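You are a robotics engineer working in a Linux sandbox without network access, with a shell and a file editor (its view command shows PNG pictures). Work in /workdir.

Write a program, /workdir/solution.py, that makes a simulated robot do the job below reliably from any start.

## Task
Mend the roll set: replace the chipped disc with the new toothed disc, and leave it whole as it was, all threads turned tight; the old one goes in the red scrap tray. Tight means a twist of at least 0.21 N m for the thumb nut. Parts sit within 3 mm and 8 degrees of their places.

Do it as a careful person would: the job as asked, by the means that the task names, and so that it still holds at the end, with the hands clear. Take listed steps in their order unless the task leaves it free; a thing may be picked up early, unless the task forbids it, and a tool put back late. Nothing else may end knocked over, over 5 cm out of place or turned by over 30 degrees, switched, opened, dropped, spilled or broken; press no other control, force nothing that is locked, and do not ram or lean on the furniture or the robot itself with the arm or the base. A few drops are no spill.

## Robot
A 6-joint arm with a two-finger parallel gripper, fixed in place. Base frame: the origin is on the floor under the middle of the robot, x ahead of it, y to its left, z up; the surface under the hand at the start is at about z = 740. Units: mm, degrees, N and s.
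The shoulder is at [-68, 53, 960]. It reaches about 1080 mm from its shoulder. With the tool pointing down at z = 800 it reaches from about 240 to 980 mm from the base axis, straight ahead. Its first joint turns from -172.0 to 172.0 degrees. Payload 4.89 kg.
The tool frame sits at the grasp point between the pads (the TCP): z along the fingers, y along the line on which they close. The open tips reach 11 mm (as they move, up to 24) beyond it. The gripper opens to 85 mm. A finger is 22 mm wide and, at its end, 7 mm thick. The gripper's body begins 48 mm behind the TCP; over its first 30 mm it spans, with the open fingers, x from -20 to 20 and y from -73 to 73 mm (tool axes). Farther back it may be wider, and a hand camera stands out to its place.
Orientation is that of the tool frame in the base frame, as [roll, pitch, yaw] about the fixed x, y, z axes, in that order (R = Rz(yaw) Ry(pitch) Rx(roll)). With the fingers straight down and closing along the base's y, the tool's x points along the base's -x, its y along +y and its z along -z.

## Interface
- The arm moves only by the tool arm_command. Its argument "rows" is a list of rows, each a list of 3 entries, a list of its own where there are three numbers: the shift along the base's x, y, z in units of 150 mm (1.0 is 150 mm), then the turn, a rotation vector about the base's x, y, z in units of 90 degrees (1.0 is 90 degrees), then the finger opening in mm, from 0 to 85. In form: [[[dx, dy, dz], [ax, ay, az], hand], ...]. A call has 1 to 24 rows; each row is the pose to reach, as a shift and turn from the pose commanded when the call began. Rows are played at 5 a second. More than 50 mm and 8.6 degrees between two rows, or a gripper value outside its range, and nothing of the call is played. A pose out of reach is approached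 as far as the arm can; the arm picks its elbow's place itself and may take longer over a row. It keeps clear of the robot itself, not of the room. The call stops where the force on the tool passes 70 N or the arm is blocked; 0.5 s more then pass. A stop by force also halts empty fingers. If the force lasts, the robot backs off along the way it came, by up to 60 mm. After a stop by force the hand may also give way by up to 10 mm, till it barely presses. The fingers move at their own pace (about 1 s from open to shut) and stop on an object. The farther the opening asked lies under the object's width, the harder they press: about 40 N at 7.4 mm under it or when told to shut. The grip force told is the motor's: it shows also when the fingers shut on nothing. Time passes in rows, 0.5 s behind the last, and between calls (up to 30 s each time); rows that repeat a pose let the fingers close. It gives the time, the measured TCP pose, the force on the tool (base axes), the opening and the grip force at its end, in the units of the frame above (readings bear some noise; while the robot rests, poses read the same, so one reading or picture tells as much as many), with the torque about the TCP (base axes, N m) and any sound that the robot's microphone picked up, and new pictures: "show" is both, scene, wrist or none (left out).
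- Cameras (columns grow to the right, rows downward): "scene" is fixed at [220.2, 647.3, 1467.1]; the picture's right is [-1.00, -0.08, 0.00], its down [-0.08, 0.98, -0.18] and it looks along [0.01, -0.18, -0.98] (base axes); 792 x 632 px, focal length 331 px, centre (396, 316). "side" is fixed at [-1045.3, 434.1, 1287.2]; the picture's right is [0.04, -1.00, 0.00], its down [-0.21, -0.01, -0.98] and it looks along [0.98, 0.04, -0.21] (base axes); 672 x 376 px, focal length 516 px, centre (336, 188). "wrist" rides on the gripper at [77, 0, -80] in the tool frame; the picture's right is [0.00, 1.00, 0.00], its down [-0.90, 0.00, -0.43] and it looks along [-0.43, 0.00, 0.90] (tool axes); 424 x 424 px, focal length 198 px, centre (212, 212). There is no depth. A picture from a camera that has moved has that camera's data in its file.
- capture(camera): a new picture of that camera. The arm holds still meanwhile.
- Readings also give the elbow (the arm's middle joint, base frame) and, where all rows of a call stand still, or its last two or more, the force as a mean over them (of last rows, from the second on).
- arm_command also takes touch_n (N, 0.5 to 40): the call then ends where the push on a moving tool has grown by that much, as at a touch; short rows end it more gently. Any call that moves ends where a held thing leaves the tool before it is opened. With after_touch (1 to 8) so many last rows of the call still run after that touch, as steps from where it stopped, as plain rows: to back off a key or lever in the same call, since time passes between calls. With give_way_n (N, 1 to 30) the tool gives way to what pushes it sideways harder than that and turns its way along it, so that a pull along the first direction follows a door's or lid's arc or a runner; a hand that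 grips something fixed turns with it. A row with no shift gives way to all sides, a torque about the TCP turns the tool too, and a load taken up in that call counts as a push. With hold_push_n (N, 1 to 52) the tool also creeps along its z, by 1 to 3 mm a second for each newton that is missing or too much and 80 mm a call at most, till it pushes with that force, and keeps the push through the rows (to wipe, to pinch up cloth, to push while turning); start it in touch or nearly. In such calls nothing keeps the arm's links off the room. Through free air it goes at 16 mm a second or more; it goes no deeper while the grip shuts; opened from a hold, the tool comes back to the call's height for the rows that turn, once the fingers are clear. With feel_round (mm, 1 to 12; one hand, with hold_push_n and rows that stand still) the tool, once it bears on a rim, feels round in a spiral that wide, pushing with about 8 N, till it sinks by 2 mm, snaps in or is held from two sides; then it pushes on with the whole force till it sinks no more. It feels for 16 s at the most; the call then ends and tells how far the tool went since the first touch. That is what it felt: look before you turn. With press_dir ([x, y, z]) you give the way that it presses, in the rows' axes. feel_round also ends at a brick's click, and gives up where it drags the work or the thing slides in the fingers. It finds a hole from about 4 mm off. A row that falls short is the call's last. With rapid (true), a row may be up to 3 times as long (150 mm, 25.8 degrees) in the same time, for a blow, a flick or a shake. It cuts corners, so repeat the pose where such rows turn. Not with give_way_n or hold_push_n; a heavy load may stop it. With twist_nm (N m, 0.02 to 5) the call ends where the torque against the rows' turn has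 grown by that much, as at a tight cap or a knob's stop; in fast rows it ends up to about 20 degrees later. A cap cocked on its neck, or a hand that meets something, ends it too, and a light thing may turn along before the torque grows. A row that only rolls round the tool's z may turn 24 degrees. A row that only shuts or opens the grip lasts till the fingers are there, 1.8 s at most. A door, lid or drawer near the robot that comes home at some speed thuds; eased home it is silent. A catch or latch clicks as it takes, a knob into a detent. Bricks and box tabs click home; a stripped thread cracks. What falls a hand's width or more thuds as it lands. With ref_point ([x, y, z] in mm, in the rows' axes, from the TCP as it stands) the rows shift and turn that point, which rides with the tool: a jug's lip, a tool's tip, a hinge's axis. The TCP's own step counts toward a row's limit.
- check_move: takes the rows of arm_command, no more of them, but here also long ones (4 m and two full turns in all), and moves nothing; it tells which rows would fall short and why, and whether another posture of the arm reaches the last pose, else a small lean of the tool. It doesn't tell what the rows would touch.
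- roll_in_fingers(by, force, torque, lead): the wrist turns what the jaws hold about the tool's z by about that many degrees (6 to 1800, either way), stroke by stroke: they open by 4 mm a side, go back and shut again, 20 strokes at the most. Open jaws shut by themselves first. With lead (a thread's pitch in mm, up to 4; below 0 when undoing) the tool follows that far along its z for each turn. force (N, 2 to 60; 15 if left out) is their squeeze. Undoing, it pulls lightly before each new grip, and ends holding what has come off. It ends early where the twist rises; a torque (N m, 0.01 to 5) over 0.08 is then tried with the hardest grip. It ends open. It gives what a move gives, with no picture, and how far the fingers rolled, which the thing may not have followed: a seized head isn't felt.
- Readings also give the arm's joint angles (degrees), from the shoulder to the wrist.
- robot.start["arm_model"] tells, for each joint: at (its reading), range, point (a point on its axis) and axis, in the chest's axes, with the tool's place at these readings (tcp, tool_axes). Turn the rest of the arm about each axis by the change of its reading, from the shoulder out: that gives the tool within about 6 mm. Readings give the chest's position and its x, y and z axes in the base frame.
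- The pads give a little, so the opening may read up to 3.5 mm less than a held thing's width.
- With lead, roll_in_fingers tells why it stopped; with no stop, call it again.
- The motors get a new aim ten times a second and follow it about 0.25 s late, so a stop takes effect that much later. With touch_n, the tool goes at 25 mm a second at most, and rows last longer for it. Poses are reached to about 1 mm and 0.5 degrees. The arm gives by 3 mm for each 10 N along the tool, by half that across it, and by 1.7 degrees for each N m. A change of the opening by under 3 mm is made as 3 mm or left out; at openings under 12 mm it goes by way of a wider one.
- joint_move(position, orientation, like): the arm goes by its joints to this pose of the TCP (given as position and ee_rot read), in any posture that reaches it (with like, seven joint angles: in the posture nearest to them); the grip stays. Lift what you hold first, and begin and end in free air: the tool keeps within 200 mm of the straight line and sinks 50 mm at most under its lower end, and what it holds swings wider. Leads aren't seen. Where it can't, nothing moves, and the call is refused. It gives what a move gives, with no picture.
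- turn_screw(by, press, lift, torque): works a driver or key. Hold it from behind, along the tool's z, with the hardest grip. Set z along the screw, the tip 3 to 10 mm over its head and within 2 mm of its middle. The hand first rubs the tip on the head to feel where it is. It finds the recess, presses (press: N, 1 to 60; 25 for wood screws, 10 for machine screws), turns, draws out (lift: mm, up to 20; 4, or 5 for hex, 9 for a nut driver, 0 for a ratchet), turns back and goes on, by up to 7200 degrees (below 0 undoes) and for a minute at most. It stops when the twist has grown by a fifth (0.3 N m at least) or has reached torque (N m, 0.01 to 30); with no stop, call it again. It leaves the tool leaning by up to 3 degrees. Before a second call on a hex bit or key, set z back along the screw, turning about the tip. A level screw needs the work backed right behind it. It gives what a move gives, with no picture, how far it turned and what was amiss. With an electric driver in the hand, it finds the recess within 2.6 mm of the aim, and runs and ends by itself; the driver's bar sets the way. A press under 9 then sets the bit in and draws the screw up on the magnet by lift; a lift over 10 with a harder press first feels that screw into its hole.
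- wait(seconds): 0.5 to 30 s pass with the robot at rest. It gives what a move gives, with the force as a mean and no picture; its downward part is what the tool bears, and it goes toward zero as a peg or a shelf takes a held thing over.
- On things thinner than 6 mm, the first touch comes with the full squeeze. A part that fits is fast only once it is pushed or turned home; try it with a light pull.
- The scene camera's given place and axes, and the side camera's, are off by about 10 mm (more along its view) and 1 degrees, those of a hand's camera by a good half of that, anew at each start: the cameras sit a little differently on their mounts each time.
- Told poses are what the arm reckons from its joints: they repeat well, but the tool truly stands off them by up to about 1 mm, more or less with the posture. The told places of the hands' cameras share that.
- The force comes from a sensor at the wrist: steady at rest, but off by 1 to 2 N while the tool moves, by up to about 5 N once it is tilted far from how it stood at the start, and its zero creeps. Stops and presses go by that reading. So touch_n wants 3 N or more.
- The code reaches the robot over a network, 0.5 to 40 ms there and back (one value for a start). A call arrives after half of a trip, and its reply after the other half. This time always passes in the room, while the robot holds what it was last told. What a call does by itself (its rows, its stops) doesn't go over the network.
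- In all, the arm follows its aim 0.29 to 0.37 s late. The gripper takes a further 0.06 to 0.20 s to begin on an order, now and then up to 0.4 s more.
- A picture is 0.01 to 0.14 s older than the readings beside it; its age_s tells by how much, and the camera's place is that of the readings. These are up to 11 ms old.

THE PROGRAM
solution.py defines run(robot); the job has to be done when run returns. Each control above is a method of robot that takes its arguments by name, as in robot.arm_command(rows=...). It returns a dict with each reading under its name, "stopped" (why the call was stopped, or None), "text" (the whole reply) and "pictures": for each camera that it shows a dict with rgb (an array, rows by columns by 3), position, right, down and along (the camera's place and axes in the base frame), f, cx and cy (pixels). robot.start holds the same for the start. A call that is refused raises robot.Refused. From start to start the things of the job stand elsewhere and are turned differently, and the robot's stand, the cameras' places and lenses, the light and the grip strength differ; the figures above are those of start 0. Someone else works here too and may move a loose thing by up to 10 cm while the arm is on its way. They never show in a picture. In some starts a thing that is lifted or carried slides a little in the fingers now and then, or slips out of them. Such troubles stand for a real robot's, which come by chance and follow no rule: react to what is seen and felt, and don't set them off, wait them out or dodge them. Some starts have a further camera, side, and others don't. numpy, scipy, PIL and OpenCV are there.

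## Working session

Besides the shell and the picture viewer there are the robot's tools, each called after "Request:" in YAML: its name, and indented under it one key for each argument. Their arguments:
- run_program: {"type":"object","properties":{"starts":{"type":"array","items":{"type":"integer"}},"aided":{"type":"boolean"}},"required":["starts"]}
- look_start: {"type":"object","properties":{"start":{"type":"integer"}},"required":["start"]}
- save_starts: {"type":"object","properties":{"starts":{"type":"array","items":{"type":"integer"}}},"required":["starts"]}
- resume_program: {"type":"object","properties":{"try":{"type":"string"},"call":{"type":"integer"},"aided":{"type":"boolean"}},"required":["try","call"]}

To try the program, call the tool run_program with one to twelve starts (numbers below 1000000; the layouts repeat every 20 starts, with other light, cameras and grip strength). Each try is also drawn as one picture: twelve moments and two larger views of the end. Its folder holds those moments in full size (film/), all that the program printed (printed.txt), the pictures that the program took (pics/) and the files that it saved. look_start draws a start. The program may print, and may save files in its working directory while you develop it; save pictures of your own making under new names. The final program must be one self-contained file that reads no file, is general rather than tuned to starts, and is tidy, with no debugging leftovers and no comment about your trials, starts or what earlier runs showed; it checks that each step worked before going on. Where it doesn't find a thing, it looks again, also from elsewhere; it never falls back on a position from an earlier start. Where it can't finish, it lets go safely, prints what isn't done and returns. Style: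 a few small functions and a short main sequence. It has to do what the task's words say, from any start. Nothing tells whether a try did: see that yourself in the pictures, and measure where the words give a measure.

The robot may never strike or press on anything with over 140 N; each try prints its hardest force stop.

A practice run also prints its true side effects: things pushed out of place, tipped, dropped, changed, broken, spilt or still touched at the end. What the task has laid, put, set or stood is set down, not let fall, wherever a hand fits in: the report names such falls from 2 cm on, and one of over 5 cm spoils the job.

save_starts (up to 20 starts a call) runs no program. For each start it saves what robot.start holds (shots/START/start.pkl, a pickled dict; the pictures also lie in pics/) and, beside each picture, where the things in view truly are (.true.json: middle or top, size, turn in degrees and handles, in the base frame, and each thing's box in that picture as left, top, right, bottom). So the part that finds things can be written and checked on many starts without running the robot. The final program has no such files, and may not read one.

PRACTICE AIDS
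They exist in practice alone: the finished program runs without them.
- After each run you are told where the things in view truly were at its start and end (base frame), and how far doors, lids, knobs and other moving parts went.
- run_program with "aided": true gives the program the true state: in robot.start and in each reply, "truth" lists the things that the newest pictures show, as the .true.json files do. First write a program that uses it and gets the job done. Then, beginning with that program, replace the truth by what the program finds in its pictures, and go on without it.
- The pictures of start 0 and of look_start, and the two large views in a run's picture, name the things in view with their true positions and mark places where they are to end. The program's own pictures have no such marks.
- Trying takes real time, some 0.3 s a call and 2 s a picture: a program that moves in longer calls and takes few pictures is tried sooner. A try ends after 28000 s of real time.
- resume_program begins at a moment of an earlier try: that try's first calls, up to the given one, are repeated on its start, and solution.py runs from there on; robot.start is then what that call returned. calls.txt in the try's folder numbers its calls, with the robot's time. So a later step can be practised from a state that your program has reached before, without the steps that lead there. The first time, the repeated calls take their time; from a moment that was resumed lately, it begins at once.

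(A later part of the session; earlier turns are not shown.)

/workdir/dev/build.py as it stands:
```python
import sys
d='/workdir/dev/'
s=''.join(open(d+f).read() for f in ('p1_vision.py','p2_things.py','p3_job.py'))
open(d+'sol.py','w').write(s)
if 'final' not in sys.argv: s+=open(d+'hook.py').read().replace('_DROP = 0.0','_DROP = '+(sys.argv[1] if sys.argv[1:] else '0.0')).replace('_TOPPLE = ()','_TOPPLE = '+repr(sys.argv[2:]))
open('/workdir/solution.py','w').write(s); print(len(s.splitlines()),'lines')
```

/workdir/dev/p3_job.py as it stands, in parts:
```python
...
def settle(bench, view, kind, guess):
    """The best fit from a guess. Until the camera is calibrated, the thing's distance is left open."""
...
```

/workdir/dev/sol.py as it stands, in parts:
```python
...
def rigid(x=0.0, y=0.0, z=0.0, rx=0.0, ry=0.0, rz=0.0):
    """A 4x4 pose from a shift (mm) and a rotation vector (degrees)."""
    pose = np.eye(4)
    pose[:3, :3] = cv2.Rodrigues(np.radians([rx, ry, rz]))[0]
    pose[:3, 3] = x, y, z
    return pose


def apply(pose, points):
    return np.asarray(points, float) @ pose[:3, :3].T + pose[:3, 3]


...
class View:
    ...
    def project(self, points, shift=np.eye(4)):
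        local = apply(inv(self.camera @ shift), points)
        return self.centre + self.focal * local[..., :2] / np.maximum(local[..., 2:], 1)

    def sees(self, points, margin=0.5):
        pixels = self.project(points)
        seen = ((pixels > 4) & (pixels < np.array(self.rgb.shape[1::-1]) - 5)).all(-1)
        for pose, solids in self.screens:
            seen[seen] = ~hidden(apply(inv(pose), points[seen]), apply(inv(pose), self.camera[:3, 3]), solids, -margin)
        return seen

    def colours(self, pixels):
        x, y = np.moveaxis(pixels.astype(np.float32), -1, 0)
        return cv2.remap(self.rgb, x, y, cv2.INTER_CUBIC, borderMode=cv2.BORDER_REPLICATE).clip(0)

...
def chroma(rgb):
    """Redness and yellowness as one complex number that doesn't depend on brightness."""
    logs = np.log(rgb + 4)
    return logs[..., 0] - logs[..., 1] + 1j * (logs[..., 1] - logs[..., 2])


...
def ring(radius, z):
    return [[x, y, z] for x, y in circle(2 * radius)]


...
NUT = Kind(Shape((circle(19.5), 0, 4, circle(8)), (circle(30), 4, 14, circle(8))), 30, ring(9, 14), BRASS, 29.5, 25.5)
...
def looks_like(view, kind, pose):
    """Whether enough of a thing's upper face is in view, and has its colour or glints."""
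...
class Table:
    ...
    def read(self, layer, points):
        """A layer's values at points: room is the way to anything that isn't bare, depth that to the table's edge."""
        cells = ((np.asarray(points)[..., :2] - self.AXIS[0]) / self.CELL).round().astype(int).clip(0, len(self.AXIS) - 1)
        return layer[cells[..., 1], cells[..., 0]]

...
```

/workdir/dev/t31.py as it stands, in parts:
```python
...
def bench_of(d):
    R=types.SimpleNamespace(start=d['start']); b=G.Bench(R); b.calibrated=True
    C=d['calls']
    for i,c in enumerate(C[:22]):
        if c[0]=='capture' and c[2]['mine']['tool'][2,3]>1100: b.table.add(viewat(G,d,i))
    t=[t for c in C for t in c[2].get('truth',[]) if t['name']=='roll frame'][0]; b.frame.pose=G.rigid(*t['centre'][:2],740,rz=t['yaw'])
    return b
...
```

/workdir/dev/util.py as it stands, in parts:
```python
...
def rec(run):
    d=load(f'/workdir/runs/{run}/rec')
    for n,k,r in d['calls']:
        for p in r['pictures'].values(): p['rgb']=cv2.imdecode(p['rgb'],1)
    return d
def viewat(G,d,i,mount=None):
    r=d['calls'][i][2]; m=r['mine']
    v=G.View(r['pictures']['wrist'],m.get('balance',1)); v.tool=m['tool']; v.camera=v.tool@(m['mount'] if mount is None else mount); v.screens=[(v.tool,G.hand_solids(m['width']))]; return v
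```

```bash
cd /workdir; sed -n 1,330p dev/p3_job.py
```

```text
# ---------------------------------------------------------------- finding things

class Bench:
    """The arm, the table and what is known of the things on it."""

    def __init__(self, robot):
        self.arm, self.table = Arm(robot), Table(View(robot.start['pictures']['scene']))
        self.calibrated, self.best_fit = False, 0.6
        self.covers = [Thing('hand crank', CRANK, rigid(-20, 0, 83, rz=-90), 104),
                       Thing('left thumb nut', NUT, rigid(-76, 0, 67), 80),
                       Thing('right thumb nut', NUT, rigid(76, 0, 67), 80),
                       Thing('bearing plate', PLATE, rigid(0, 0, 57), 104),
                       Thing('upper disc', DISC, rigid(-20, 0, 46), 104),
                       Thing('spacing collar', COLLAR, rigid(20, 0, 46, rz=10), 82)]
        self.chipped = Thing('chipped disc', CHIPPED, rigid(20, 0, 36, rz=10), 82)
        self.new = Thing('new disc', DISC, self.chipped.seat, 82, seated=False)
        self.parts = [*self.covers, self.chipped, self.new]
        self.frame = Thing('roll frame', frame_kind(self.parts), seated=False)
        self.tray = Thing('scrap tray', TRAY, seated=False)

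    def set_seated(self, part, seated):
        part.seated = seated
        self.frame.kind = frame_kind(self.parts)

    def others(self, thing):
        return [other for other in (self.frame, self.tray, *self.parts)
                if other is not thing and not other.seated and other.pose is not None]

    def level(self, point):
        """The height of the surface at a point: the table, or the tray's floor."""
        return TABLE + 4 * (norm(point - self.tray.pose[:2, 3]) < 60)

    def room(self, points, thing):
        """The way from points to anything but bare table and this thing."""
        return np.min([self.table.read(self.table.room, points), *[other.way(points) for other in self.others(thing)]], 0)

    def least_height(self, tool):
        """How low the TCP may go at a pose, with room under the hand and the held part."""
        part = self.arm.part
        points = np.vstack([apply(tool, HAND_CORNERS), apply(tool @ self.arm.hold, part.kind.shape.points[::5])])
        tops = [np.where(self.table.read(self.table.room, points) < 15, 104, 4)]
        tops += [(other.way(points) < 15) * other.kind.shape.points[:, 2].max() for other in self.others(part)]
        return tool[2, 3] + (TABLE + np.max(tops, 0) + 12 - points[:, 2]).max()


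def settle(bench, view, kind, guess):
    """The best fit from a guess. Until the camera is calibrated, the thing's distance is left open."""
    if kind.period == 60:
        pose, _ = fit(kind.shape, guess, [view])
        turn = bore_yaw(view, apply(pose, [0, 0, 10])) - yaw_of(pose)
        return fit(kind.shape, pose @ rigid(rz=min(kind.twins, key=lambda twin: abs(wrap(turn - twin, 60)))), [view])
    starts = [guess @ rigid(rz=turn) for turn in kind.twins]
    if bench.calibrated:
        return max((fit(kind.shape, start, [view]) for start in starts), key=quality_of)
    sight = (view.camera - guess)[:3, 3]
    starts = [rigid(*share * sight) @ start for start in starts for share in (-0.03, 0, 0.03)]
    return max((fit(kind.shape, start, [view], (0, 1, 2, 5)) for start in starts), key=quality_of)


def perched(view, kind, guess):
    """The fit of a part that leans on something, as a level pose. It counts for less than that of one lying flat."""
    sight = (view.camera - guess)[:3, 3]
    pose, quality = fit(kind.shape, rigid(*5 * sight / sight[2]) @ guess, [view], range(6))
    return rigid(*pose[:3, 3], rz=yaw_of(pose)), 0.8 * quality * (0.87 < pose[2, 2] < 0.995 and 1 < pose[2, 3] - TABLE < 15)


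def plausible(bench, view, thing, kind, pose):
    """Whether a pose is on the table and shows the thing's colour; a part is not in or behind another thing."""
    table, place, others = bench.table, pose[:2, 3], bench.others(thing) if thing in bench.parts else []
    around = table.read(table.bare, apply(pose, ring(kind.shape.radius + 12, 0)))
    return (around.mean() > 0.25 and table.read(table.depth, place) > 0 and looks_like(view, kind, pose)
            and not any(other.way(place) < 4 or other.hides(apply(pose, kind.face), view) for other in others))


def sightings(bench, view, thing, kind, guesses):
    """The fits (pose, quality, kind) from those guesses that settle on the thing in a view."""
    if thing in bench.parts:
        guesses = [at_height(guess, bench.level(guess[:2, 3])) for guess in guesses]
    fits = [(*settle(bench, view, kind, guess), kind) for guess in guesses]
    fits += [(*perched(view, kind, guess), kind) for guess in guesses if thing.dropped and kind is thing.upright]
    return [each for each in fits if each[1] > kind.fair * bench.best_fit and plausible(bench, view, thing, kind, each[0])]


def spot(bench, views, thing, radius=130):
    """Updates where and how a thing lies from its best fit in some views. Returns whether it was seen."""
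    known, found = thing.pose is not None, []
    for view, kind in product(views, [thing.upright, *thing.upright.fallen] if thing.dropped else [thing.kind]):
        fits = sightings(bench, view, thing, kind, [thing.pose] if known else [])
        if not any(quality_of(each) > 0.83 * bench.best_fit for each in fits + found * (not thing.dropped)):
            centre = (thing.pose if known else view.tool)[:2, 3]
            guesses = scan(view, kind.shape, kind.period, centre, radius)
            fits += sightings(bench, view, thing, kind, [g for g in guesses if plausible(bench, view, thing, kind, g)][:6])
        found += fits
    if found:
        pose, _, thing.kind = max(found, key=quality_of)
        turn = yaw_of(thing.pose) - yaw_of(pose) if known else 0
        thing.pose = pose @ rigid(rz=turn - wrap(turn, 180 if thing is bench.frame else thing.kind.period))
    return bool(found)


def overviews(bench, radius):
    """Views from high on an arc round the robot: first over the table's middle, then out to its ends."""
    arc = ARM_AXIS + polar(radius, np.arange(-150, 150))
    station, gaps, views = arc[bench.table.margin(arc).argmax()], np.inf, []
    while len(views) < 6:
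        bench.arm.travel(upright(station, SURVEY))
        views.append(bench.arm.look())
        bench.table.add(views[-1])
        gaps = np.minimum(gaps, norm(arc - station, axis=1))
        unseen = np.where(bench.table.margin(arc) > 20, gaps, 0)
        if unseen.max() < (110 if len(views) > 2 else 40):
            break
        station = arc[unseen.argmax()]
    return views


def search(bench, thing):
    """Looks for a thing from high up: round its last place first, then over all the table."""
    if thing.pose is not None:
        place = thing.pose[:2, 3]
        near = ARM_AXIS + polar(np.clip(norm(place - ARM_AXIS) - 30, 420, 780), bearing(place))
        for turn in (0, 50, -50):
            bench.arm.travel(upright(near, 1020, bearing(near) + 180 + turn))
            if spot(bench, [bench.arm.look()], thing, 250):
                return
    thing.pose = None
    for radius in SURVEY_RADII:
        if spot(bench, overviews(bench, radius), thing, 550):
            return
    raise Stuck(f'the {thing.name} is nowhere to be seen')


def approach(bench, thing, stance):
    """Brings the tool to stance(), which depends on the thing's pose, and sees the thing from there."""
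    for _ in range(5):
        goal = stance()
        bench.arm.travel(goal)
        view = bench.arm.look()
        if not spot(bench, [view], thing):
            search(bench, thing)
        elif apart(goal, stance()) < 20:
            return view
    raise Setback(f'the {thing.name} is not seen from close by')


def calibrate(bench):
    """Measures how the camera truly sits on the hand and where the frame stands, from views round the frame."""
    arm, frame, shape = bench.arm, bench.frame, bench.frame.kind.shape
    views, matches = [], []
    for x, y, z, yaw in (0, -20, 230, -90), (-70, -10, 190, -90), (70, -10, 190, -90), (10, -40, 180, 0), (-10, -40, 180, 180):
        view = approach(bench, frame, lambda: within_roll(at_height(frame.pose @ upright((x, y), 0, yaw), TABLE + z)))
        pose, _ = fit(shape, frame.pose, [view], range(6))
        views.append(view)
        matches.append(match_edges(view, shape, pose, 2))
    pose, _ = adjust(at_height(frame.pose, TABLE), views, matches, 5, FLAT, cameras=True)
    pose, quality = fit(shape, pose, views, cameras=True)
    singles = [fit(shape, pose, [view]) for view in views]
    if quality < 0.42 or any(each[1] < 0.7 * quality or apart(each[0], pose) > 1.5 for each in singles):
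        raise Setback('the views of the frame do not agree')
    arm.mount = inv(views[0].tool) @ views[0].camera
    frame.pose, bench.best_fit, bench.calibrated = pose, quality, True


def survey(bench, radius):
    """Maps the table, calibrates the camera and finds the frame, the tray and the new disc."""
    views, bench.frame.pose = overviews(bench, radius), None
    for thing in (bench.frame, bench.tray, bench.new):
        if not spot(bench, views, thing, 550):
            search(bench, thing)
        if thing is bench.frame:
            calibrate(bench)
            for view in views:
                view.camera = view.tool @ bench.arm.mount
    bench.table.omit(bench.tray)


def visit(bench, part, stance):
    """Sees the frame from stance(). Its measured pose is kept unless the part's seat has clearly moved."""
    frame, measured = bench.frame, bench.frame.pose
    view = approach(bench, frame, lambda: at_height(stance(), TRAVEL))
    if apart(measured @ part.seat, frame.pose @ part.seat) < 1.8 and abs(wrap(yaw_of(measured) - yaw_of(frame.pose))) < 0.8:
        frame.pose = measured
    return view


def on_seat(bench, view, part):
    """Whether a view shows the part on its seat, or a nut anywhere on its thread."""
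    seat = bench.frame.pose @ part.seat
    starts = [raised(seat, height) for height in ((0, THREAD) if part.kind is NUT else (0,))]
    fits = [fit(part.kind.shape, start, [view], (2, 5), (2, 1.5, 1.5)) for start in starts]
    return any(quality > (0.45 if looks_like(view, part.kind, pose) else 0.7) * bench.best_fit
               for start, (pose, quality) in zip(starts, fits) if abs(pose[2, 3] - start[2, 3]) < 4)


# ---------------------------------------------------------------- taking and setting down

def within_roll(pose):
    roll = wrist_roll(pose)
    return pose @ rigid(rz=np.clip(roll, -ROLL_LIMIT, ROLL_LIMIT) - roll)


def within_reach(pose):
    """The pose, leaning outward as far as the arm's reach asks for it."""
    for lean in range(0, 37, 4):
        leaning = raised(pose, lean / 5) @ rigid(ry=-lean)
        if in_reach(at_height(leaning, TRAVEL)):
            break
    return leaning


def table_grip(bench, part):
    """The tool's pose for gripping a loose part, with room for the fingers and the camera."""
    def merit(tool):
        fingers = apply(tool, [[0, side * (part.kind.width / 2 + 15), 0] for side in (-1, 1)])
        return (min(bench.room(apply(tool, [80, 0, 0]), part), 50) + 3 * min(bench.room(fingers, part).min(), 20)
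                - 0.2 * abs(wrist_roll(tool) + 12) - 3000 * tool[2, 2])
    grips = [part.pose @ upright((0, 0), part.kind.height, turn) for turn in range(0, 360, part.kind.period)]
    return max((within_reach(within_roll(grip)) for grip in grips), key=merit)


def seat_grip(bench, part):
    """The tool's pose with the part on its seat; the camera stands off the frame's right end if the wrist allows."""
    grip = inv(bench.arm.hold) if bench.arm.part else upright((0, 0), part.kind.height, 0)
    grips = [bench.frame.pose @ part.seat @ rigid(rz=turn) @ grip for turn in range(0, 360, part.kind.period)]

    def cost(tool):
        turn = wrap(yaw_of(tool) - yaw_of(bench.frame.pose))
        return abs(wrap(turn, 180)) + 0.1 * abs(turn) + 1000 * (abs(wrist_roll(tool)) > ROLL_LIMIT + 8)
    return min(grips, key=cost)


def reach_down(arm, goal):
    if arm.lower(goal, step=4) > 1.5:
        raise Setback('the fingers met something on their way down')


def pick_loose(bench, part):
    """Takes a part off the table and measures how it lies in the fingers."""
    arm = bench.arm
    approach(bench, part, lambda: at_height(table_grip(bench, part), TRAVEL))
    goal = table_grip(bench, part)
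    arm.travel(raised(goal, 35))
    if not spot(bench, [arm.look()], part) or apart(goal, part.pose) > 8:
        raise Setback('it is no longer where it was')
    goal = table_grip(bench, part)
    arm.move(raised(goal, 30))
    reach_down(arm, goal)
    arm.close_on(part)
    view = arm.look()
    pose, quality = settle(bench, view, part.kind, part.pose)
    part.dropped = part.kind is not part.upright or pose[2, 3] > TABLE + 0.5 or quality < part.kind.fair * bench.best_fit
    arm.part, arm.hold = part, inv(view.tool) @ (part.pose if part.dropped else pose)
    if part.dropped and part.kind is part.upright:
        raise Setback('it does not lie square in the fingers')


def pick_seated(bench, part):
    """Takes a part off the frame; a nut is undone first."""
    arm = bench.arm
    if not on_seat(bench, visit(bench, part, lambda: seat_grip(bench, part)), part):
        raise Setback('it is not seen on its seat')
    goal = seat_grip(bench, part)
    if part.kind is NUT:
        goal = goal @ rigid(rz=ROLL_LIMIT - wrist_roll(goal))
    arm.travel(raised(goal, 22))
    reach_down(arm, goal)
    if part.kind is NUT:
        unscrew(arm, part)
    else:
        arm.close_on(part)
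    arm.part, arm.hold = part, inv(upright((0, 0), part.kind.height, 0))
    bench.set_seated(part, False)
    if arm.lower(at_height(arm.aim, TABLE + part.entry + part.kind.height + 5), 25, 4) < -3:
        raise Setback('it sticks on the frame')


def carry(bench, goal):
    """Takes the held part to a goal, as low as the things on the way allow, and turns it away from the frame."""
    arm = bench.arm
    near, far = sorted((arm.aim, goal), key=lambda pose: apart(pose, bench.frame.pose))
    corner = within_roll(at_height(rigid(*(far - near)[:3, 3]) @ near, TABLE))
    for end in corner, goal:
        poses = [arm.aim, *arm.path(at_height(end, arm.aim[2, 3]), 22)]
        least = np.array([bench.least_height(pose) for pose in poses])
        least[[0, -1]] = np.maximum(least[[0, -1]], [arm.aim[2, 3], end[2, 3]])
        rows = np.arange(len(poses))
        heights = (least - 40 * abs(rows - rows[:, None])).max(1)
        arm.go(arm.path(at_height(arm.aim, heights[0]), 30) + [*map(at_height, poses, heights)][1:])
    arm.move(goal, 30)


def set_down(bench, point, yaw=None):
    """Lowers the held part onto a surface until it bears, lets go and looks at it."""
    arm = bench.arm
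    part, hold = arm.part, arm.hold
    if yaw is None:
        yaw = bearing(point) + 180 + yaw_of(DOWN @ hold)
    part.pose = rigid(*point, bench.level(point), rz=yaw)
    goal = within_reach(part.pose @ inv(hold))
    carry(bench, raised(goal, 16))
    arm.lower(raised(goal, -8), 4)
    arm.release(part)
    arm.travel(at_height(arm.aim, TRAVEL))
    return arm.look()


def parking_place(bench, part):
    """A place with room round the part, near the frame but far from anything it could be taken for."""
    table, points = bench.table, Table.GRID[::2, ::2].reshape(-1, 2)
    reach = norm(points - ARM_AXIS, axis=1)
    points = points[(reach > 420) & (reach < 800) & (table.margin(points) > 0)]
    cost = norm(points - bench.frame.pose[:2, 3], axis=1) + 0.5 * norm(points - ARM_AXIS, axis=1)
    cost += 30 * (part.kind.shape.radius + 65 - bench.room(points, part)).clip(0)
    for other in bench.others(part):
        if other.kind is part.kind:
            cost += 5 * (230 - norm(points - other.pose[:2, 3], axis=1)).clip(0)
    return points[cost.argmin()]


def roomy_place(bench, part):
    """The place with most room for a hand that leans far to the left of it and a little to the right."""
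    points = ARM_AXIS + np.vstack([polar(radius, np.arange(-150, 150)) for radius in range(500, 760, 20)])
    left = polar(1, bearing(points) + 90)
    rooms = [bench.room(points, part), bench.room(points + 130 * left, part) + 30,
             bench.frame.way(points + 230 * left), bench.table.margin(points - 120 * left) + 80]
    return points[np.min(rooms, 0).argmax()]
```

```bash
cd /workdir; sed -n '331,$p' dev/p3_job.py; cat dev/hook.py
```

```text
def park(bench, part):
    if not spot(bench, [set_down(bench, parking_place(bench, part))], part):
        search(bench, part)


def stand_up(bench, part):
    """Sets a fallen part down where there is room, grips it aslant there and gives it a quarter turn."""
    arm, place = bench.arm, roomy_place(bench, part)
    if not spot(bench, [set_down(bench, place, yaw=bearing(place) - 90)], part, 40) or part.kind is part.upright:
        return
    grip = part.pose @ rigid(-1.5, 0, part.kind.width / 2 - 6.8, ry=30) @ rigid(z=23.8) @ DOWN
    if abs(wrap(yaw_of(grip) - bearing(place) + 90)) > 45:
        return
    arm.travel(raised(grip, 40))
    reach_down(arm, grip)
    arm.close_on(part)
    arm.move(raised(grip, 22), 10)
    arm.move(arm.aim @ rigid(ry=90))
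    arm.lower(raised(arm.aim, -45), 4)
    arm.release(part)
    arm.move(raised(arm.aim, 70), 20)


def scrap(bench, part):
    tray = bench.tray

    def stance():
        point = tray.pose[:2, 3]
        return upright(ARM_AXIS + polar(min(norm(point - ARM_AXIS) + 30, 860), bearing(point)), TRAVEL + 40)
    carry(bench, stance())
    approach(bench, tray, stance)
    view = set_down(bench, tray.pose[:2, 3])
    part.pose, quality = settle(bench, view, part.kind, part.pose)
    if quality < 0.3 * bench.best_fit:
        raise Setback('it is not seen in the tray')


# ---------------------------------------------------------------- threads

PITCH, THREAD = 1.25, 7.0
STROKE = 2 * ROLL_LIMIT
LEAD = PITCH * STROKE / 360
LEAST_TWIST, AIMED_TWIST = 0.26, 0.35


def unscrew(arm, nut):
    """Turns a nut stroke by stroke until it follows a light pull."""
    for stroke in range(1, 13):
        arm.close_on(nut)
        if arm.spin(STROKE, LEAD):
            raise Setback('the hand stopped while undoing it')
        if stroke * LEAD > THREAD - 1:
            start, force = arm.aim, arm.reading['wrist_force'][2]
            arm.play([raised(start, 2)] * 2)
            if force - arm.reading['wrist_force'][2] < 2.5:
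                return
            arm.play([start])
        arm.release(nut)
        arm.spin(-STROKE)
    raise Stuck(f'the {nut.name} does not come off')


def tighten(arm, zero, aim):
    """Turns on in small steps. Returns whether the twist reached the aim before the fingers slipped."""
    highest = 0
    for _ in range(20):
        arm.spin(-1.5)
        twist = arm.reading['ft_torque'][2] - zero
        if twist > aim or twist < highest - 0.12:
            break
        highest = max(highest, twist)
    return twist > aim


def screw_down(arm, nut, home):
    """Runs a nut down its thread and turns it tight; home is the TCP's place with the nut on its seat."""
    aim = AIMED_TWIST
    for stroke in range(16):
        left = max(THREAD - stroke * LEAD, 0)
        arm.release(nut)
        arm.spin(arm.reading['joint angles'][-1] + ROLL_LIMIT)
        arm.move(upright(home, home[2] + left, yaw_of(arm.aim)))
        zero = arm.reading['ft_torque'][2]
        arm.close_on(nut)
        snug = arm.spin(-STROKE, -min(LEAD + 0.7, left), twist_nm=0.15)
        if snug and arm.reading['joint angles'][-1] < ROLL_LIMIT - 20:
            if not tighten(arm, zero, aim):
                aim = max(aim - 0.025, LEAST_TWIST)
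            elif left > 2 * LEAD:
                raise Setback('it binds on its thread')
            else:
                return
    raise Setback('it does not turn tight')


# ---------------------------------------------------------------- fitting

def check_hold(bench, view):
    """Makes sure that the part still lies in the fingers as it was gripped."""
    kind, pose = bench.arm.part.kind, view.tool @ bench.arm.hold
    view.screens = view.screens[:1]
    now, quality = fit(kind.shape, pose, [view])
    swing = 0 if kind is NUT else np.radians(norm(turn_of(inv(pose) @ now))) * kind.shape.radius
    if quality < kind.fair * bench.best_fit or apart(now, pose) > 0.8 or swing > 1.3:
        raise Setback('it has slid in the fingers')


def insert(arm, goal):
    """Lowers the held part to its seat; where it catches, it feels for the way in."""
    for attempt in range(3):
        if attempt:
            arm.play([arm.aim] * 2, hold_push_n=8, feel_round=3)
            goal = rigid(*(arm.aim - goal)[:2, 3]) @ goal
        if arm.lower(raised(goal, -4), 6) < 5.5:
            return
    raise Setback('it does not go onto its seat')


def install(bench, part):
    """Puts the held part on its seat; a nut is turned tight."""
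    arm, frame = bench.arm, bench.frame
    if arm.hold[2, 2] > -0.999:
        raise Setback('it had to be taken with a leaning hand')

    def stance():
        return frame.pose @ rigid(y=-70 if part.kind is PLATE else 0) @ inv(frame.pose) @ seat_grip(bench, part)
    carry(bench, at_height(stance(), TRAVEL))
    check_hold(bench, visit(bench, part, stance))
    goal = seat_grip(bench, part)
    arm.travel(raised(goal, part.entry - part.seat[2, 3] + 6))
    insert(arm, raised(goal, THREAD if part.kind is NUT else 0))
    bench.set_seated(part, True)
    if part.kind is NUT:
        screw_down(arm, part, apply(frame.pose @ part.seat, [0, 0, NUT.height]))
    arm.release(part)
    arm.travel(at_height(arm.aim, TRAVEL))


# ---------------------------------------------------------------- the job

def recover(bench, part):
    """After a setback: sets down a part that is still held, or else sees whether it sits on its seat."""
    arm = bench.arm
    if arm.part:
        return park(bench, part)
    arm.release(part)
    part.kind = part.upright
    arm.travel(at_height(seat_grip(bench, part), TRAVEL))
    bench.set_seated(part, part.seated or on_seat(bench, arm.look(), part))
    seated = on_seat(bench, visit(bench, part, lambda: seat_grip(bench, part)), part)
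    if part.pose is None:
        part.pose, part.dropped = bench.frame.pose @ at_height(part.seat, 0), not seated
    bench.set_seated(part, seated)


def transfer(bench, part, put):
    """Takes a part from wherever it is and puts it, trying anew after a setback."""
    setback = None
    for _ in range(10):
        try:
            if setback:
                recover(bench, part)
                setback = None
            bench.arm.opening = part.kind.width + 12
            (pick_seated if part.seated else pick_loose)(bench, part)
            if part.kind is part.upright:
                return put(bench, part)
            stand_up(bench, part)
        except Setback as error:
            setback = error
            print(f'{part.name}: {setback}; trying again')
    raise Stuck(f'the {part.name} could not be moved')


def prepare(bench):
    for radius in SURVEY_RADII:
        try:
            return survey(bench, radius)
        except Setback as setback:
            print(f'{setback}; looking again')
    raise Stuck('the things on the table could not be measured')


def inspect(bench):
    """Looks at the crank, the nuts and the plate once more."""
    for part in bench.covers[:4]:
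        if not on_seat(bench, visit(bench, part, lambda: seat_grip(bench, part)), part):
            print(f'The {part.name} is not seen on its seat.')


def withdraw(bench):
    """Sets down what is still held and lifts the open hand clear."""
    arm = bench.arm
    with suppress(Setback, Stuck, arm.robot.Refused):
        if arm.part:
            set_down(bench, parking_place(bench, arm.part))
    with suppress(Setback, arm.robot.Refused):
        arm.part = None
        arm.grip(min(arm.reading['width'] + 11, 85))
        arm.move(at_height(arm.aim, 1000), 20)


def run(robot):
    bench = Bench(robot)
    steps = [*[(part, park) for part in bench.covers], (bench.chipped, scrap),
             *[(part, install) for part in (bench.new, *reversed(bench.covers))]]
    try:
        prepare(bench)
        while steps:
            transfer(bench, *steps[0])
            steps.pop(0)
        inspect(bench)
    except (Setback, Stuck, robot.Refused) as reason:
        print(f'Stopped: {reason}. Not done:', ', '.join(f'{put.__name__} the {part.name}' for part, put in steps) or 'the last look')
    withdraw(bench)


# ======================= development hook (not part of the final program)
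import pickle as _pk, functools as _ft, traceback as _tb, time as _time
np.set_printoptions(suppress=True, linewidth=220, precision=2)
_LOG = open('log.txt', 'w'); _REC = []; _S = dict(depth=0, t=0, pic=0, call=0)
def _v(T): return None if T is None else np.round([*T[:3, 3], *turn_of(T)], 2)
def _p(T): return None if T is None else np.round([*T[:3, 3], yaw_of(T)], 2)
def _log(*a): print(f"{_S['t']:6.1f} #{_S['call']:<3d}" + ' ' * _S['depth'], *a, file=_LOG); _LOG.flush()
_DROP = 0.0
_RNG = None
class _Robot:
    def __init__(s, robot): s._r = robot; s.start = robot.start; s.Refused = robot.Refused
    def __getattr__(s, name):
        def call(**kw):
            arm = _S.get('arm'); drop = None
            if _DROP and name == 'arm_command' and arm and arm.part and len(kw['rows']) > 1 and not {'hold_push_n', 'twist_nm'} & set(kw) and _S.get('n', 0) < 12:
                hit = np.flatnonzero(_RNG.random(len(kw['rows'])) < _DROP * (0.25 if 'touch_n' in kw else 1))
                if len(hit) and _S.setdefault('per', {}).get(arm.part.name, 0) < 3:
                    drop = k = int(hit[0]); _S['n'] = _S.get('n', 0) + 1; _S['per'][arm.part.name] = _S['per'].get(arm.part.name, 0) + 1
                    kw['rows'] = [row if i < k else [row[0], row[1], arm.opening + 22] for i, row in enumerate(kw['rows'][:k + 4])]
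            r = getattr(s._r, name)(**kw)
            if drop is not None: r = dict(r, stopped='the held thing left the tool'); _log('DROP', arm.part.name, r['position'])
            _S['call'] += 1; _S['t'] = r.get('t', _S['t'])
            c = dict(r); c['pictures'] = {k: {**p, 'rgb': cv2.imencode('.png', p['rgb'])[1]} for k, p in (r.get('pictures') or {}).items()}
            _REC.append((name, kw, c))
            if name == 'capture': _log('PIC', len(_REC) - 1)
            elif name == 'check_move':
                if not _S.get('cm') or 'short' in r['text']: _S['cm'] = 1; _log('check', {k: v for k, v in r.items() if k != 'truth'})
            else:
                o = {k: v for k, v in kw.items() if k != 'rows'}; snd = [l for l in r['text'].split('\n') if 'sound' in l.lower() or 'heard' in l.lower()]
                _log('.', len(kw.get('rows', [])), o or '', r['position'], r['ee_rot'], 'F', r['wrist_force'], 'T', r['ft_torque'][2], 'w', r['width'], r['grasp_force'], 'j7', r['joint angles'][-1], (r['stopped'] or '')[:90], *snd)
            return r
        return call
def _wrap(name, show=None):
    f = globals()[name]
    @_ft.wraps(f)
    def g(*a, **k):
        th = [x.name for x in a if isinstance(x, Thing)]
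        if not show: _log('>', name, *th)
        _S['depth'] += 1
        try: r = f(*a, **k)
        except Setback as e: _log('!! SETBACK', name, e); raise
        finally: _S['depth'] -= 1
        if show: _log('=', name, *th, show(r, *a))
        return r
    globals()[name] = g
_fit = fit
def fit(*a, **k):
    r = _fit(*a, **k); _S['fit'] = (a[1], r); return r
def _lastfit(): g, (p, q) = _S['fit']; return f'moved {_v(inv(g) @ p)} q {q:.2f}'
_ch = check_hold
def check_hold(*a):
    try: return _ch(*a)
    finally: _log('= hold', _lastfit())
for _n in 'survey search transfer pick_seated park scrap install unscrew screw_down stand_up recover inspect withdraw'.split(): _wrap(_n)
_wrap('sightings', lambda r, b, v, t, k, g: f'{len(g)} guesses ' + (f'K{t.upright.fallen.index(k)} ' if k in t.upright.fallen else '') + ' '.join(f'{q:.2f} {_p(p)}' for p, q, _ in sorted(r, key=lambda s: -s[1])[:2]) + ('' if r or not g else ' last ' + _lastfit()))
_wrap('calibrate', lambda r, b: f'mount {_v(inv(HAND_CAMERA) @ b.arm.mount)} frame {_v(b.frame.pose)} best {b.best_fit:.2f}')
_wrap('pick_loose', lambda r, b, p: f'hold {_v(DOWN @ b.arm.hold)} ' + _lastfit())
def _os(r, b, v, p):
    s = b.frame.pose @ p.seat; t, q = _fit(p.kind.shape, s, [v], (2, 5), (2, 1.5, 1.5)); return f'{r} rel {q / b.best_fit:.2f} dz {t[2, 3] - s[2, 3]:.1f} colour {looks_like(v, p.kind, t)}'
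_wrap('on_seat', _os)
_wrap('pick_loose')
_wrap('insert', lambda r, arm, goal: f'off {_v(inv(goal) @ arm.measured())}')
_wrap('tighten', lambda r, arm, zero, aim: f'{r} twist {arm.reading["ft_torque"][2] - zero:.2f}')
_look = Arm.look
def _lk(self):
    _S['arm'] = self
    v = _look(self); _REC[-1][2]['mine'] = dict(tool=v.tool, mount=self.mount, width=self.reading['width'], part=self.part and self.part.name, hold=self.hold, balance=self.balance); return v
Arm.look = _lk
_run = run
def run(robot):
    global _RNG
    t0 = _time.process_time(); _RNG = np.random.default_rng(int(robot.start['pictures']['wrist']['rgb'].sum()) + 1)
    try: _run(_Robot(robot))
    except Exception: print(_tb.format_exc()[-600:])
    _pk.dump(dict(start=robot.start, calls=_REC), open('rec.pkl', 'wb'))
    print('end t', _S['t'], 'cpu', round(_time.process_time() - t0))
_TOPPLE = ()
_park = park
def park(bench, part):
    arm = bench.arm
    if any(n in part.name for n in _TOPPLE) and part.name not in _S.setdefault('toppled', []):
        _S['toppled'].append(part.name); p = parking_place(bench, part)
        g = upright(p, TABLE + 75, bearing(p) + 180 + _RNG.uniform(-25, 25))
        carry(bench, g); arm.move(g @ rigid(ry=-45) @ rigid(rz=_RNG.uniform(-30, 30) + (80 if part.kind is CRANK else 0)))
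        arm.move(rigid(*arm.aim[:3, 3]) @ rigid(0, 0, 0, *(20 * polar(1, bearing(p) - 90)), 0) @ rigid(*-arm.aim[:3, 3]) @ arm.aim)
        _log('TOPPLE', part.name, arm.reading['position'], arm.reading['ee_rot'])
        try: arm.grip(part.kind.width + 22)
        finally:
            held, arm.part = arm.part, None
            arm.move(raised(arm.aim, 60)); arm.move(raised(g, 60))
    return _park(bench, part)
park.__name__ = 'park'
```

```bash
cd /workdir/dev; ls ../runs | tail -30; cat t46.py; cat t31.py | head -50; cat t44.py; cat lg.py
```

```text
018_start25
018_start28
018_start31
018_start32
018_start35
018_start38
018_start40
018_start6
019_start22
019_start28
019_start31
019_start6
020_start41
020_start6
021_start42
021_start43
021_start44
021_start46
021_start47
021_start49
021_start50
021_start55
022_start42
022_start45
022_start47
022_start48
023_start45
023_start48
023_start51
023_start52
from t31 import *
import re
def setup(run,name,i0):
    d=rec(run); b=bench_of(d); b.best_fit=float(re.findall(r'best ([\d.]+)',open(f'/workdir/runs/{run}/log.txt').read())[-1])
    t=[t for c in d['calls'] for t in c[2].get('truth',[]) if t['name']=='scrap tray'][0]; b.tray.pose=G.rigid(*t['centre'][:2],740,rz=t['yaw']); b.table.omit(b.tray)
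    part=[p for p in b.parts if p.name==name][0]; part.dropped=True; [b.set_seated(p,False) for p in b.parts[:b.parts.index(part)+1]]
    return d,b,part
for run,name,i0,n,at,extra in (('022_start42','chipped disc',200,5,(465,442),(461,400)),('022_start48','chipped disc',0,4,(738,401),None),('021_start47','right thumb nut',124,4,(375,490),(351,457))):
    if not i0: i0=int(re.findall(r'#(\d+) +DROP chipped',open(f'/workdir/runs/{run}/log.txt').read())[-1])+6
    d,b,part=setup(run,name,i0)
    if extra: b.new.pose=G.rigid(*extra,740)
    for i in [i for i,c in enumerate(d['calls']) if c[0]=='capture' and i>=i0][:n]:
        v=viewat(G,d,i); part.pose=G.rigid(at[0]+20,at[1]-15,740); part.kind=part.upright; o=[]
        for k in (part.upright,*part.upright.fallen):
            f=G.sightings(b,v,part,k,[g for g in G.scan(v,k.shape,k.period,part.pose[:2,3],130) if G.plausible(b,v,part,k,g)][:6])
            if f: p,q,_=max(f,key=G.quality_of); o.append(f'{q/b.best_fit:.2f} {np.round(p[:3,3],1)}')
            else: o.append('-')
        print(run,i,round(v.tool[2,3]),o)
d,b,part=setup('022_start47','bearing plate',0); b.set_seated(part,False); b.set_seated(b.chipped,False); [b.set_seated(p,True) for p in(b.new,*b.covers[4:])]
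for i in (614,616,618):
    v=viewat(G,d,i); print(i,[round(G.fit(b.frame.kind.shape,b.frame.pose@G.rigid(rz=r),[v])[1]/b.best_fit,2) for r in(0,180)])
from util import *
import sol as G, time, types
def bench_of(d):
    R=types.SimpleNamespace(start=d['start']); b=G.Bench(R); b.calibrated=True
    C=d['calls']
    for i,c in enumerate(C[:22]):
        if c[0]=='capture' and c[2]['mine']['tool'][2,3]>1100: b.table.add(viewat(G,d,i))
    t=[t for c in C for t in c[2].get('truth',[]) if t['name']=='roll frame'][0]; b.frame.pose=G.rigid(*t['centre'][:2],740,rz=t['yaw'])
    return b
if __name__=='__main__':
  import re
  for run,name,idx in (('018_start28','hand crank',(31,33,35,37,40,42)),('015_start16','left thumb nut',(77,81,84,88)),('015_start17','spacing collar',(358,361,363)),('018_start40','hand crank',(434,436,438,440)),('018_start38','spacing collar',(165,167,169)),('018_start38','left thumb nut',range(68,80)),('018_start40','left thumb nut',range(68,84)),('018_start35','right thumb nut',range(110,125))):
    d=rec(run); b=bench_of(d); b.best_fit=float(re.findall(r'best ([\d.]+)',open(f'/workdir/runs/{run}/log.txt').read())[-1])
    part=[p for p in b.parts if p.name==name][0]; part.dropped=True; [b.set_seated(p,False) for p in b.parts[:b.parts.index(part)+1]]
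    for i in range(min(idx),max(idx)+1):
        if d['calls'][i][0]!='capture': continue
        v=viewat(G,d,i); T=[t for t in d['calls'][i][2]['truth'] if name.split()[-1] in t['name'] and 'centre' in t and t['centre'][2]<765]
        if not T: continue
        t=min(T,key=lambda t:np.linalg.norm(t['centre'][:2]-v.tool[:2,3])); o=[]; t0=time.time()
        for k in (part.upright,*part.upright.fallen):
            f=G.sightings(b,v,part,k,[g for g in G.scan(v,k.shape,k.period,np.array(t['centre'][:2])+20,130) if G.plausible(b,v,part,k,g)][:6])
            if f: p,q,_=max(f,key=G.quality_of); o.append(f'{q/b.best_fit:.2f}@{np.linalg.norm(G.apply(p,(k.shape.points.min(0)+k.shape.points.max(0))/2)[:2]-t["centre"][:2]):.0f}')
            else: o.append('-')
        print(run,name,i,'h',round(v.tool[2,3]-740),'tilt',t['tilt'],o,round(time.time()-t0,1))
from util import *
import re
# t44.py run name from n : truth of a part and the next n pictures
d=rec(sys.argv[1]); last=None; a=int(sys.argv[3]); n=int(sys.argv[4])
I=[i for i,c in enumerate(d['calls']) if c[0]=='capture' and i>=a][:n]; print(I)
for i,c in enumerate(d['calls'][a:I[-1]+1],a):
    T=[t for t in c[2].get('truth',[]) if sys.argv[2] in t['name'] and 'centre' in t]
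    s=str([(t['centre'],t.get('tilt'),t.get('turn',t.get('yaw'))) for t in T])
    if T and s!=last: print(i,s[:230]); last=s
sheet([d['calls'][i][2]['pictures']['wrist']['rgb'][:,:,::-1] for i in I],4)
import sys,re
# lg.py run from to [all]
f=f'/workdir/runs/{sys.argv[1]}/log.txt'; a,b=int(sys.argv[2]),int(sys.argv[3]); al='all' in sys.argv
for l in open(f):
    m=re.match(r'\s*([\d.]+) #(\d+)\s+(.*)',l)
    if not m or not a<=int(m[2])<=b: continue
    t=m[3]
    if t.startswith('PIC') and not al or ' 0 guesses' in t: continue
    if t.startswith('.') and not al and re.search(r'j7 -?[\d.]+ ?$',t): continue
    print(m[1].split('.')[0],'#'+m[2],re.sub(r'\s+',' ',t.replace(', ',' '))[:int(sys.argv[-1]) if sys.argv[-1].isdigit() and len(sys.argv)>4 else 220])
```

```bash
cd /workdir/runs; d=$(ls -d 023_start45*); grep -n "DROP\|SETBACK" $d/log.txt | head -30; grep -n "thumb nut" $d/log.txt | grep "sightings" | tail -40 | cut -c1-200
```

```text
67: 105.5 #30    DROP hand crank [429.6, 360.4, 784.7]
69: 109.0 #31    !! SETBACK park it slipped from the fingers
213: 324.9 #137   DROP right thumb nut [530.1, 360.3, 781.1]
215: 328.4 #138   !! SETBACK park it slipped from the fingers
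268: 368.4 #168   DROP bearing plate [255.2, 574.9, 879.9]
270: 370.8 #169   !! SETBACK park it slipped from the fingers
341: 445.5 #217   DROP spacing collar [432.5, 586.3, 852.1]
343: 448.4 #218   !! SETBACK pick_seated it slipped from the fingers
615: 732.6 #413    !! SETBACK pick_loose it does not lie square in the fingers
616: 732.6 #413   !! SETBACK pick_loose it does not lie square in the fingers
758: 853.4 #489   DROP left thumb nut [327.8, 693.9, 877.4]
760: 856.9 #490   !! SETBACK install it slipped from the fingers
801: 880.6 #508   DROP left thumb nut [304.3, 697.6, 838.0]
803: 882.3 #509   !! SETBACK install it slipped from the fingers
840: 895.8 #522    !! SETBACK pick_loose it is no longer where it was
841: 895.8 #522   !! SETBACK pick_loose it is no longer where it was
869: 910.5 #533    !! SETBACK pick_loose it is no longer where it was
870: 910.5 #533   !! SETBACK pick_loose it is no longer where it was
898: 925.0 #544    !! SETBACK pick_loose it is no longer where it was
899: 925.0 #544   !! SETBACK pick_loose it is no longer where it was
928: 940.6 #555    !! SETBACK pick_loose it is no longer where it was
929: 940.6 #555   !! SETBACK pick_loose it is no longer where it was
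957: 955.3 #566    !! SETBACK pick_loose it is no longer where it was
958: 955.3 #566   !! SETBACK pick_loose it is no longer where it was
863: 910.5 #533    = sightings left thumb nut 1 guesses  last moved [ -6.23   0.05 -11.35  -2.31   5.2   -0.11] q 0.20
864: 910.5 #533    = sightings left thumb nut 5 guesses  last moved [-7.77  1.7   6.75 -2.67  2.4   0.16] q 0.07
865: 910.5 #533    = sightings left thumb nut 1 guesses K0  last moved [-0.22  0.75  0.    0.    0.   -0.75] q 0.62
866: 910.5 #533    = sightings left thumb nut 6 guesses K0  last moved [ 1.25  0.22  0.    0.    0.   -1.09] q 0.11
867: 910.5 #533    = sightings left thumb nut 1 guesses K1  last moved [-0.66  0.75  0.    0.    0.   -2.77] q 0.27
868: 910.5 #533    = sightings left thumb nut 5 guesses K1  last moved [0.23 2.66 0.   0.   0.   4.13] q 0.07
884: 921.8 #541    = sightings left thumb nut 1 guesses  last moved [-3.03  0.73  0.99  1.   16.78  1.54] q 0.37
885: 921.8 #541    = sightings left thumb nut 6 guesses  last moved [ 1.2   0.71  5.71 -2.74 -2.12 -2.67] q 0.03
886: 921.8 #541    = sightings left thumb nut 1 guesses K0 0.56 [ 231.53  690.41  740.   -115.22]
887: 921.8 #541    = sightings left thumb nut 1 guesses K1  last moved [-0.67  1.05  0.    0.    0.   -2.57] q 0.17
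888: 921.8 #541    = sightings left thumb nut 4 guesses K1  last moved [ 1.02  4.01  0.    0.    0.   -1.88] q 0.20
892: 925.0 #544    = sightings left thumb nut 1 guesses  last moved [ -7.29  -0.63 -14.25   1.88   1.79  -0.92] q 0.17
893: 925.0 #544    = sightings left thumb nut 5 guesses  last moved [-7.25  0.66  5.68 -3.3   3.98 -0.63] q 0.09
894: 925.0 #544    = sightings left thumb nut 1 guesses K0  last moved [-0.06 -0.36  0.    0.    0.   -0.85] q 0.64
895: 925.0 #544    = sightings left thumb nut 6 guesses K0  last moved [-0.28  1.68  0.    0.    0.   -1.7 ] q 0.07
896: 925.0 #544    = sightings left thumb nut 1 guesses K1  last moved [-0.53 -0.55  0.    0.    0.   -2.62] q 0.25
897: 925.0 #544    = sightings left thumb nut 6 guesses K1  last moved [-0.06  1.92  0.    0.    0.   -0.85] q 0.08
913: 936.5 #552    = sightings left thumb nut 1 guesses  last moved [ -7.97   1.64 -15.28  -3.25  10.14  -0.62] q 0.40
914: 936.5 #552    = sightings left thumb nut 6 guesses  last moved [ 7.09 -2.37 -8.2  -0.79 10.46  2.19] q 0.08
915: 936.5 #552    = sightings left thumb nut 1 guesses K0 0.52 [ 231.61  690.23  740.   -115.65]
916: 936.5 #552    = sightings left thumb nut 6 guesses K0 0.52 [ 231.63  690.27  740.   -115.32] 0.44 [234.54 696.92 740.    66.07]
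917: 936.5 #552    = sightings left thumb nut 1 guesses K1  last moved [-1.01  0.22  0.    0.    0.   -0.26] q 0.21
918: 936.5 #552    = sightings left thumb nut 6 guesses K1  last moved [ 1.52  1.36  0.    0.    0.   -2.89] q 0.04
922: 940.6 #555    = sightings left thumb nut 1 guesses  last moved [ -6.56  -1.33 -12.1   -1.11   3.3    1.1 ] q 0.21
923: 940.6 #555    = sightings left thumb nut 2 guesses  last moved [-6.33  0.03  6.62 -5.75 -2.51  5.08] q 0.09
924: 940.6 #555    = sightings left thumb nut 1 guesses K0  last moved [-0.29 -0.81  0.    0.    0.   -0.02] q 0.68
925: 940.6 #555    = sightings left thumb nut 6 guesses K0  last moved [ 2.11  0.17  0.    0.    0.   -5.81] q 0.11
926: 940.6 #555    = sightings left thumb nut 1 guesses K1  last moved [-0.8  -0.88  0.    0.    0.   -2.73] q 0.23
927: 940.6 #555    = sightings left thumb nut 6 guesses K1  last moved [3.58 0.68 0.   0.   0.   6.76] q 0.10
943: 952.0 #563    = sightings left thumb nut 1 guesses  last moved [-3.93 -1.69 -1.68 -4.62 17.21  3.39] q 0.36
944: 952.0 #563    = sightings left thumb nut 6 guesses  last moved [  9.51   2.94 -19.3    5.29 -14.77  -1.3 ] q 0.08
945: 952.0 #563    = sightings left thumb nut 1 guesses K0 0.54 [ 230.77  690.48  740.   -114.52]
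946: 952.0 #563    = sightings left thumb nut 1 guesses K1  last moved [-0.5  -0.25  0.    0.    0.    4.79] q 0.21
947: 952.0 #563    = sightings left thumb nut 6 guesses K1  last moved [ 3.17 -2.72  0.    0.    0.    1.06] q 0.06
951: 955.3 #566    = sightings left thumb nut 1 guesses  last moved [ -8.08   0.04 -15.5    2.93   0.62  -0.61] q 0.22
952: 955.3 #566    = sightings left thumb nut 3 guesses  last moved [-6.   -0.44  4.35  0.11  3.6  -1.74] q 0.10
953: 955.3 #566    = sightings left thumb nut 1 guesses K0  last moved [-0.36  0.01  0.    0.    0.   -0.53] q 0.65
954: 955.3 #566    = sightings left thumb nut 6 guesses K0  last moved [ 1.39 -1.03  0.    0.    0.   12.02] q 0.07
955: 955.3 #566    = sightings left thumb nut 1 guesses K1  last moved [-0.76 -0.03  0.    0.    0.   -1.47] q 0.29
956: 955.3 #566    = sightings left thumb nut 6 guesses K1  last moved [2.73 1.16 0.   0.   0.   7.96] q 0.09
```

```bash
cd /workdir/dev; python3 build.py final; grep -n "best" ../runs/023_start45/log.txt | cut -c1-200; cat > t47.py <<'E'
from t31 import *
import re
run='023_start45'; d=rec(run); b=bench_of(d)
part=b.covers[1]; k=G.NUT.fallen[0]
for i in [i for i,c in enumerate(d['calls']) if c[0]=='capture' and 515<=i<=570]:
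    v=viewat(G,d,i); p,q=G.settle(b,v,k,G.rigid(231.5,690.4,740,rz=-115))
    face=G.apply(p,k.face); seen=v.sees(face)
    if not seen.any(): continue
    rgb=np.median(v.colours(v.project(face[seen])[None])[0],0)
    print(i,round(v.tool[2,3]),round(q,2),round(seen.mean(),2),rgb.round(),np.round(G.chroma(rgb),2),round(abs(G.chroma(rgb)-k.colour[0]),2),G.looks_like(v,k,p), round(b.table.read(b.table.bare,G.apply(p,G.ring(k.shape.radius+12,0))).mean(),2))
E
python3 t47.py
```

```text
1186 lines
38:  68.6 #23   = calibrate mount [-4.34  0.62  1.29  0.69  0.14  0.39] frame [427.73 605.76 740.     0.     0.   -76.94] best 0.63
516 900 0.64 1.0 [225. 208. 131.] (0.08+0.45j) 0.35 True 1.0
518 900 0.56 1.0 [160. 128.  44.] (0.22+1.01j) 0.24 True 1.0
521 800 0.69 1.0 [89. 57.  8.] (0.42+1.59j) 0.85 False 1.0
525 900 0.46 1.0 [223. 211. 152.] (0.05+0.32j) 0.48 True 1.0
527 900 0.45 1.0 [230. 220. 157.] (0.05+0.33j) 0.48 True 1.0
529 900 0.55 1.0 [182. 145.  53.] (0.22+0.96j) 0.2 True 1.0
532 800 0.63 1.0 [88. 57.  9.] (0.4+1.55j) 0.81 False 1.0
536 900 0.47 1.0 [212. 203. 149.] (0.04+0.3j) 0.5 True 1.0
538 900 0.43 1.0 [231. 219. 158.] (0.05+0.32j) 0.48 True 1.0
540 900 0.56 1.0 [189. 151.  54.] (0.22+0.98j) 0.22 True 1.0
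543 801 0.65 1.0 [90. 59.  9.] (0.39+1.61j) 0.86 False 1.0
547 900 0.47 1.0 [237. 228. 168.] (0.04+0.3j) 0.51 True 1.0
549 900 0.47 1.0 [223. 211. 152.] (0.05+0.32j) 0.48 True 1.0
551 900 0.53 1.0 [175. 140.  50.] (0.21+0.99j) 0.22 True 1.0
554 800 0.68 1.0 [85. 55.  8.] (0.41+1.57j) 0.83 False 1.0
558 899 0.45 1.0 [209. 198. 142.] (0.05+0.33j) 0.47 True 1.0
560 900 0.47 1.0 [233. 222. 159.] (0.05+0.33j) 0.47 True 1.0
562 901 0.52 1.0 [172. 137.  47.] (0.22+1.02j) 0.25 True 1.0
565 801 0.65 1.0 [91. 60.  9.] (0.39+1.56j) 0.81 False 1.0
```

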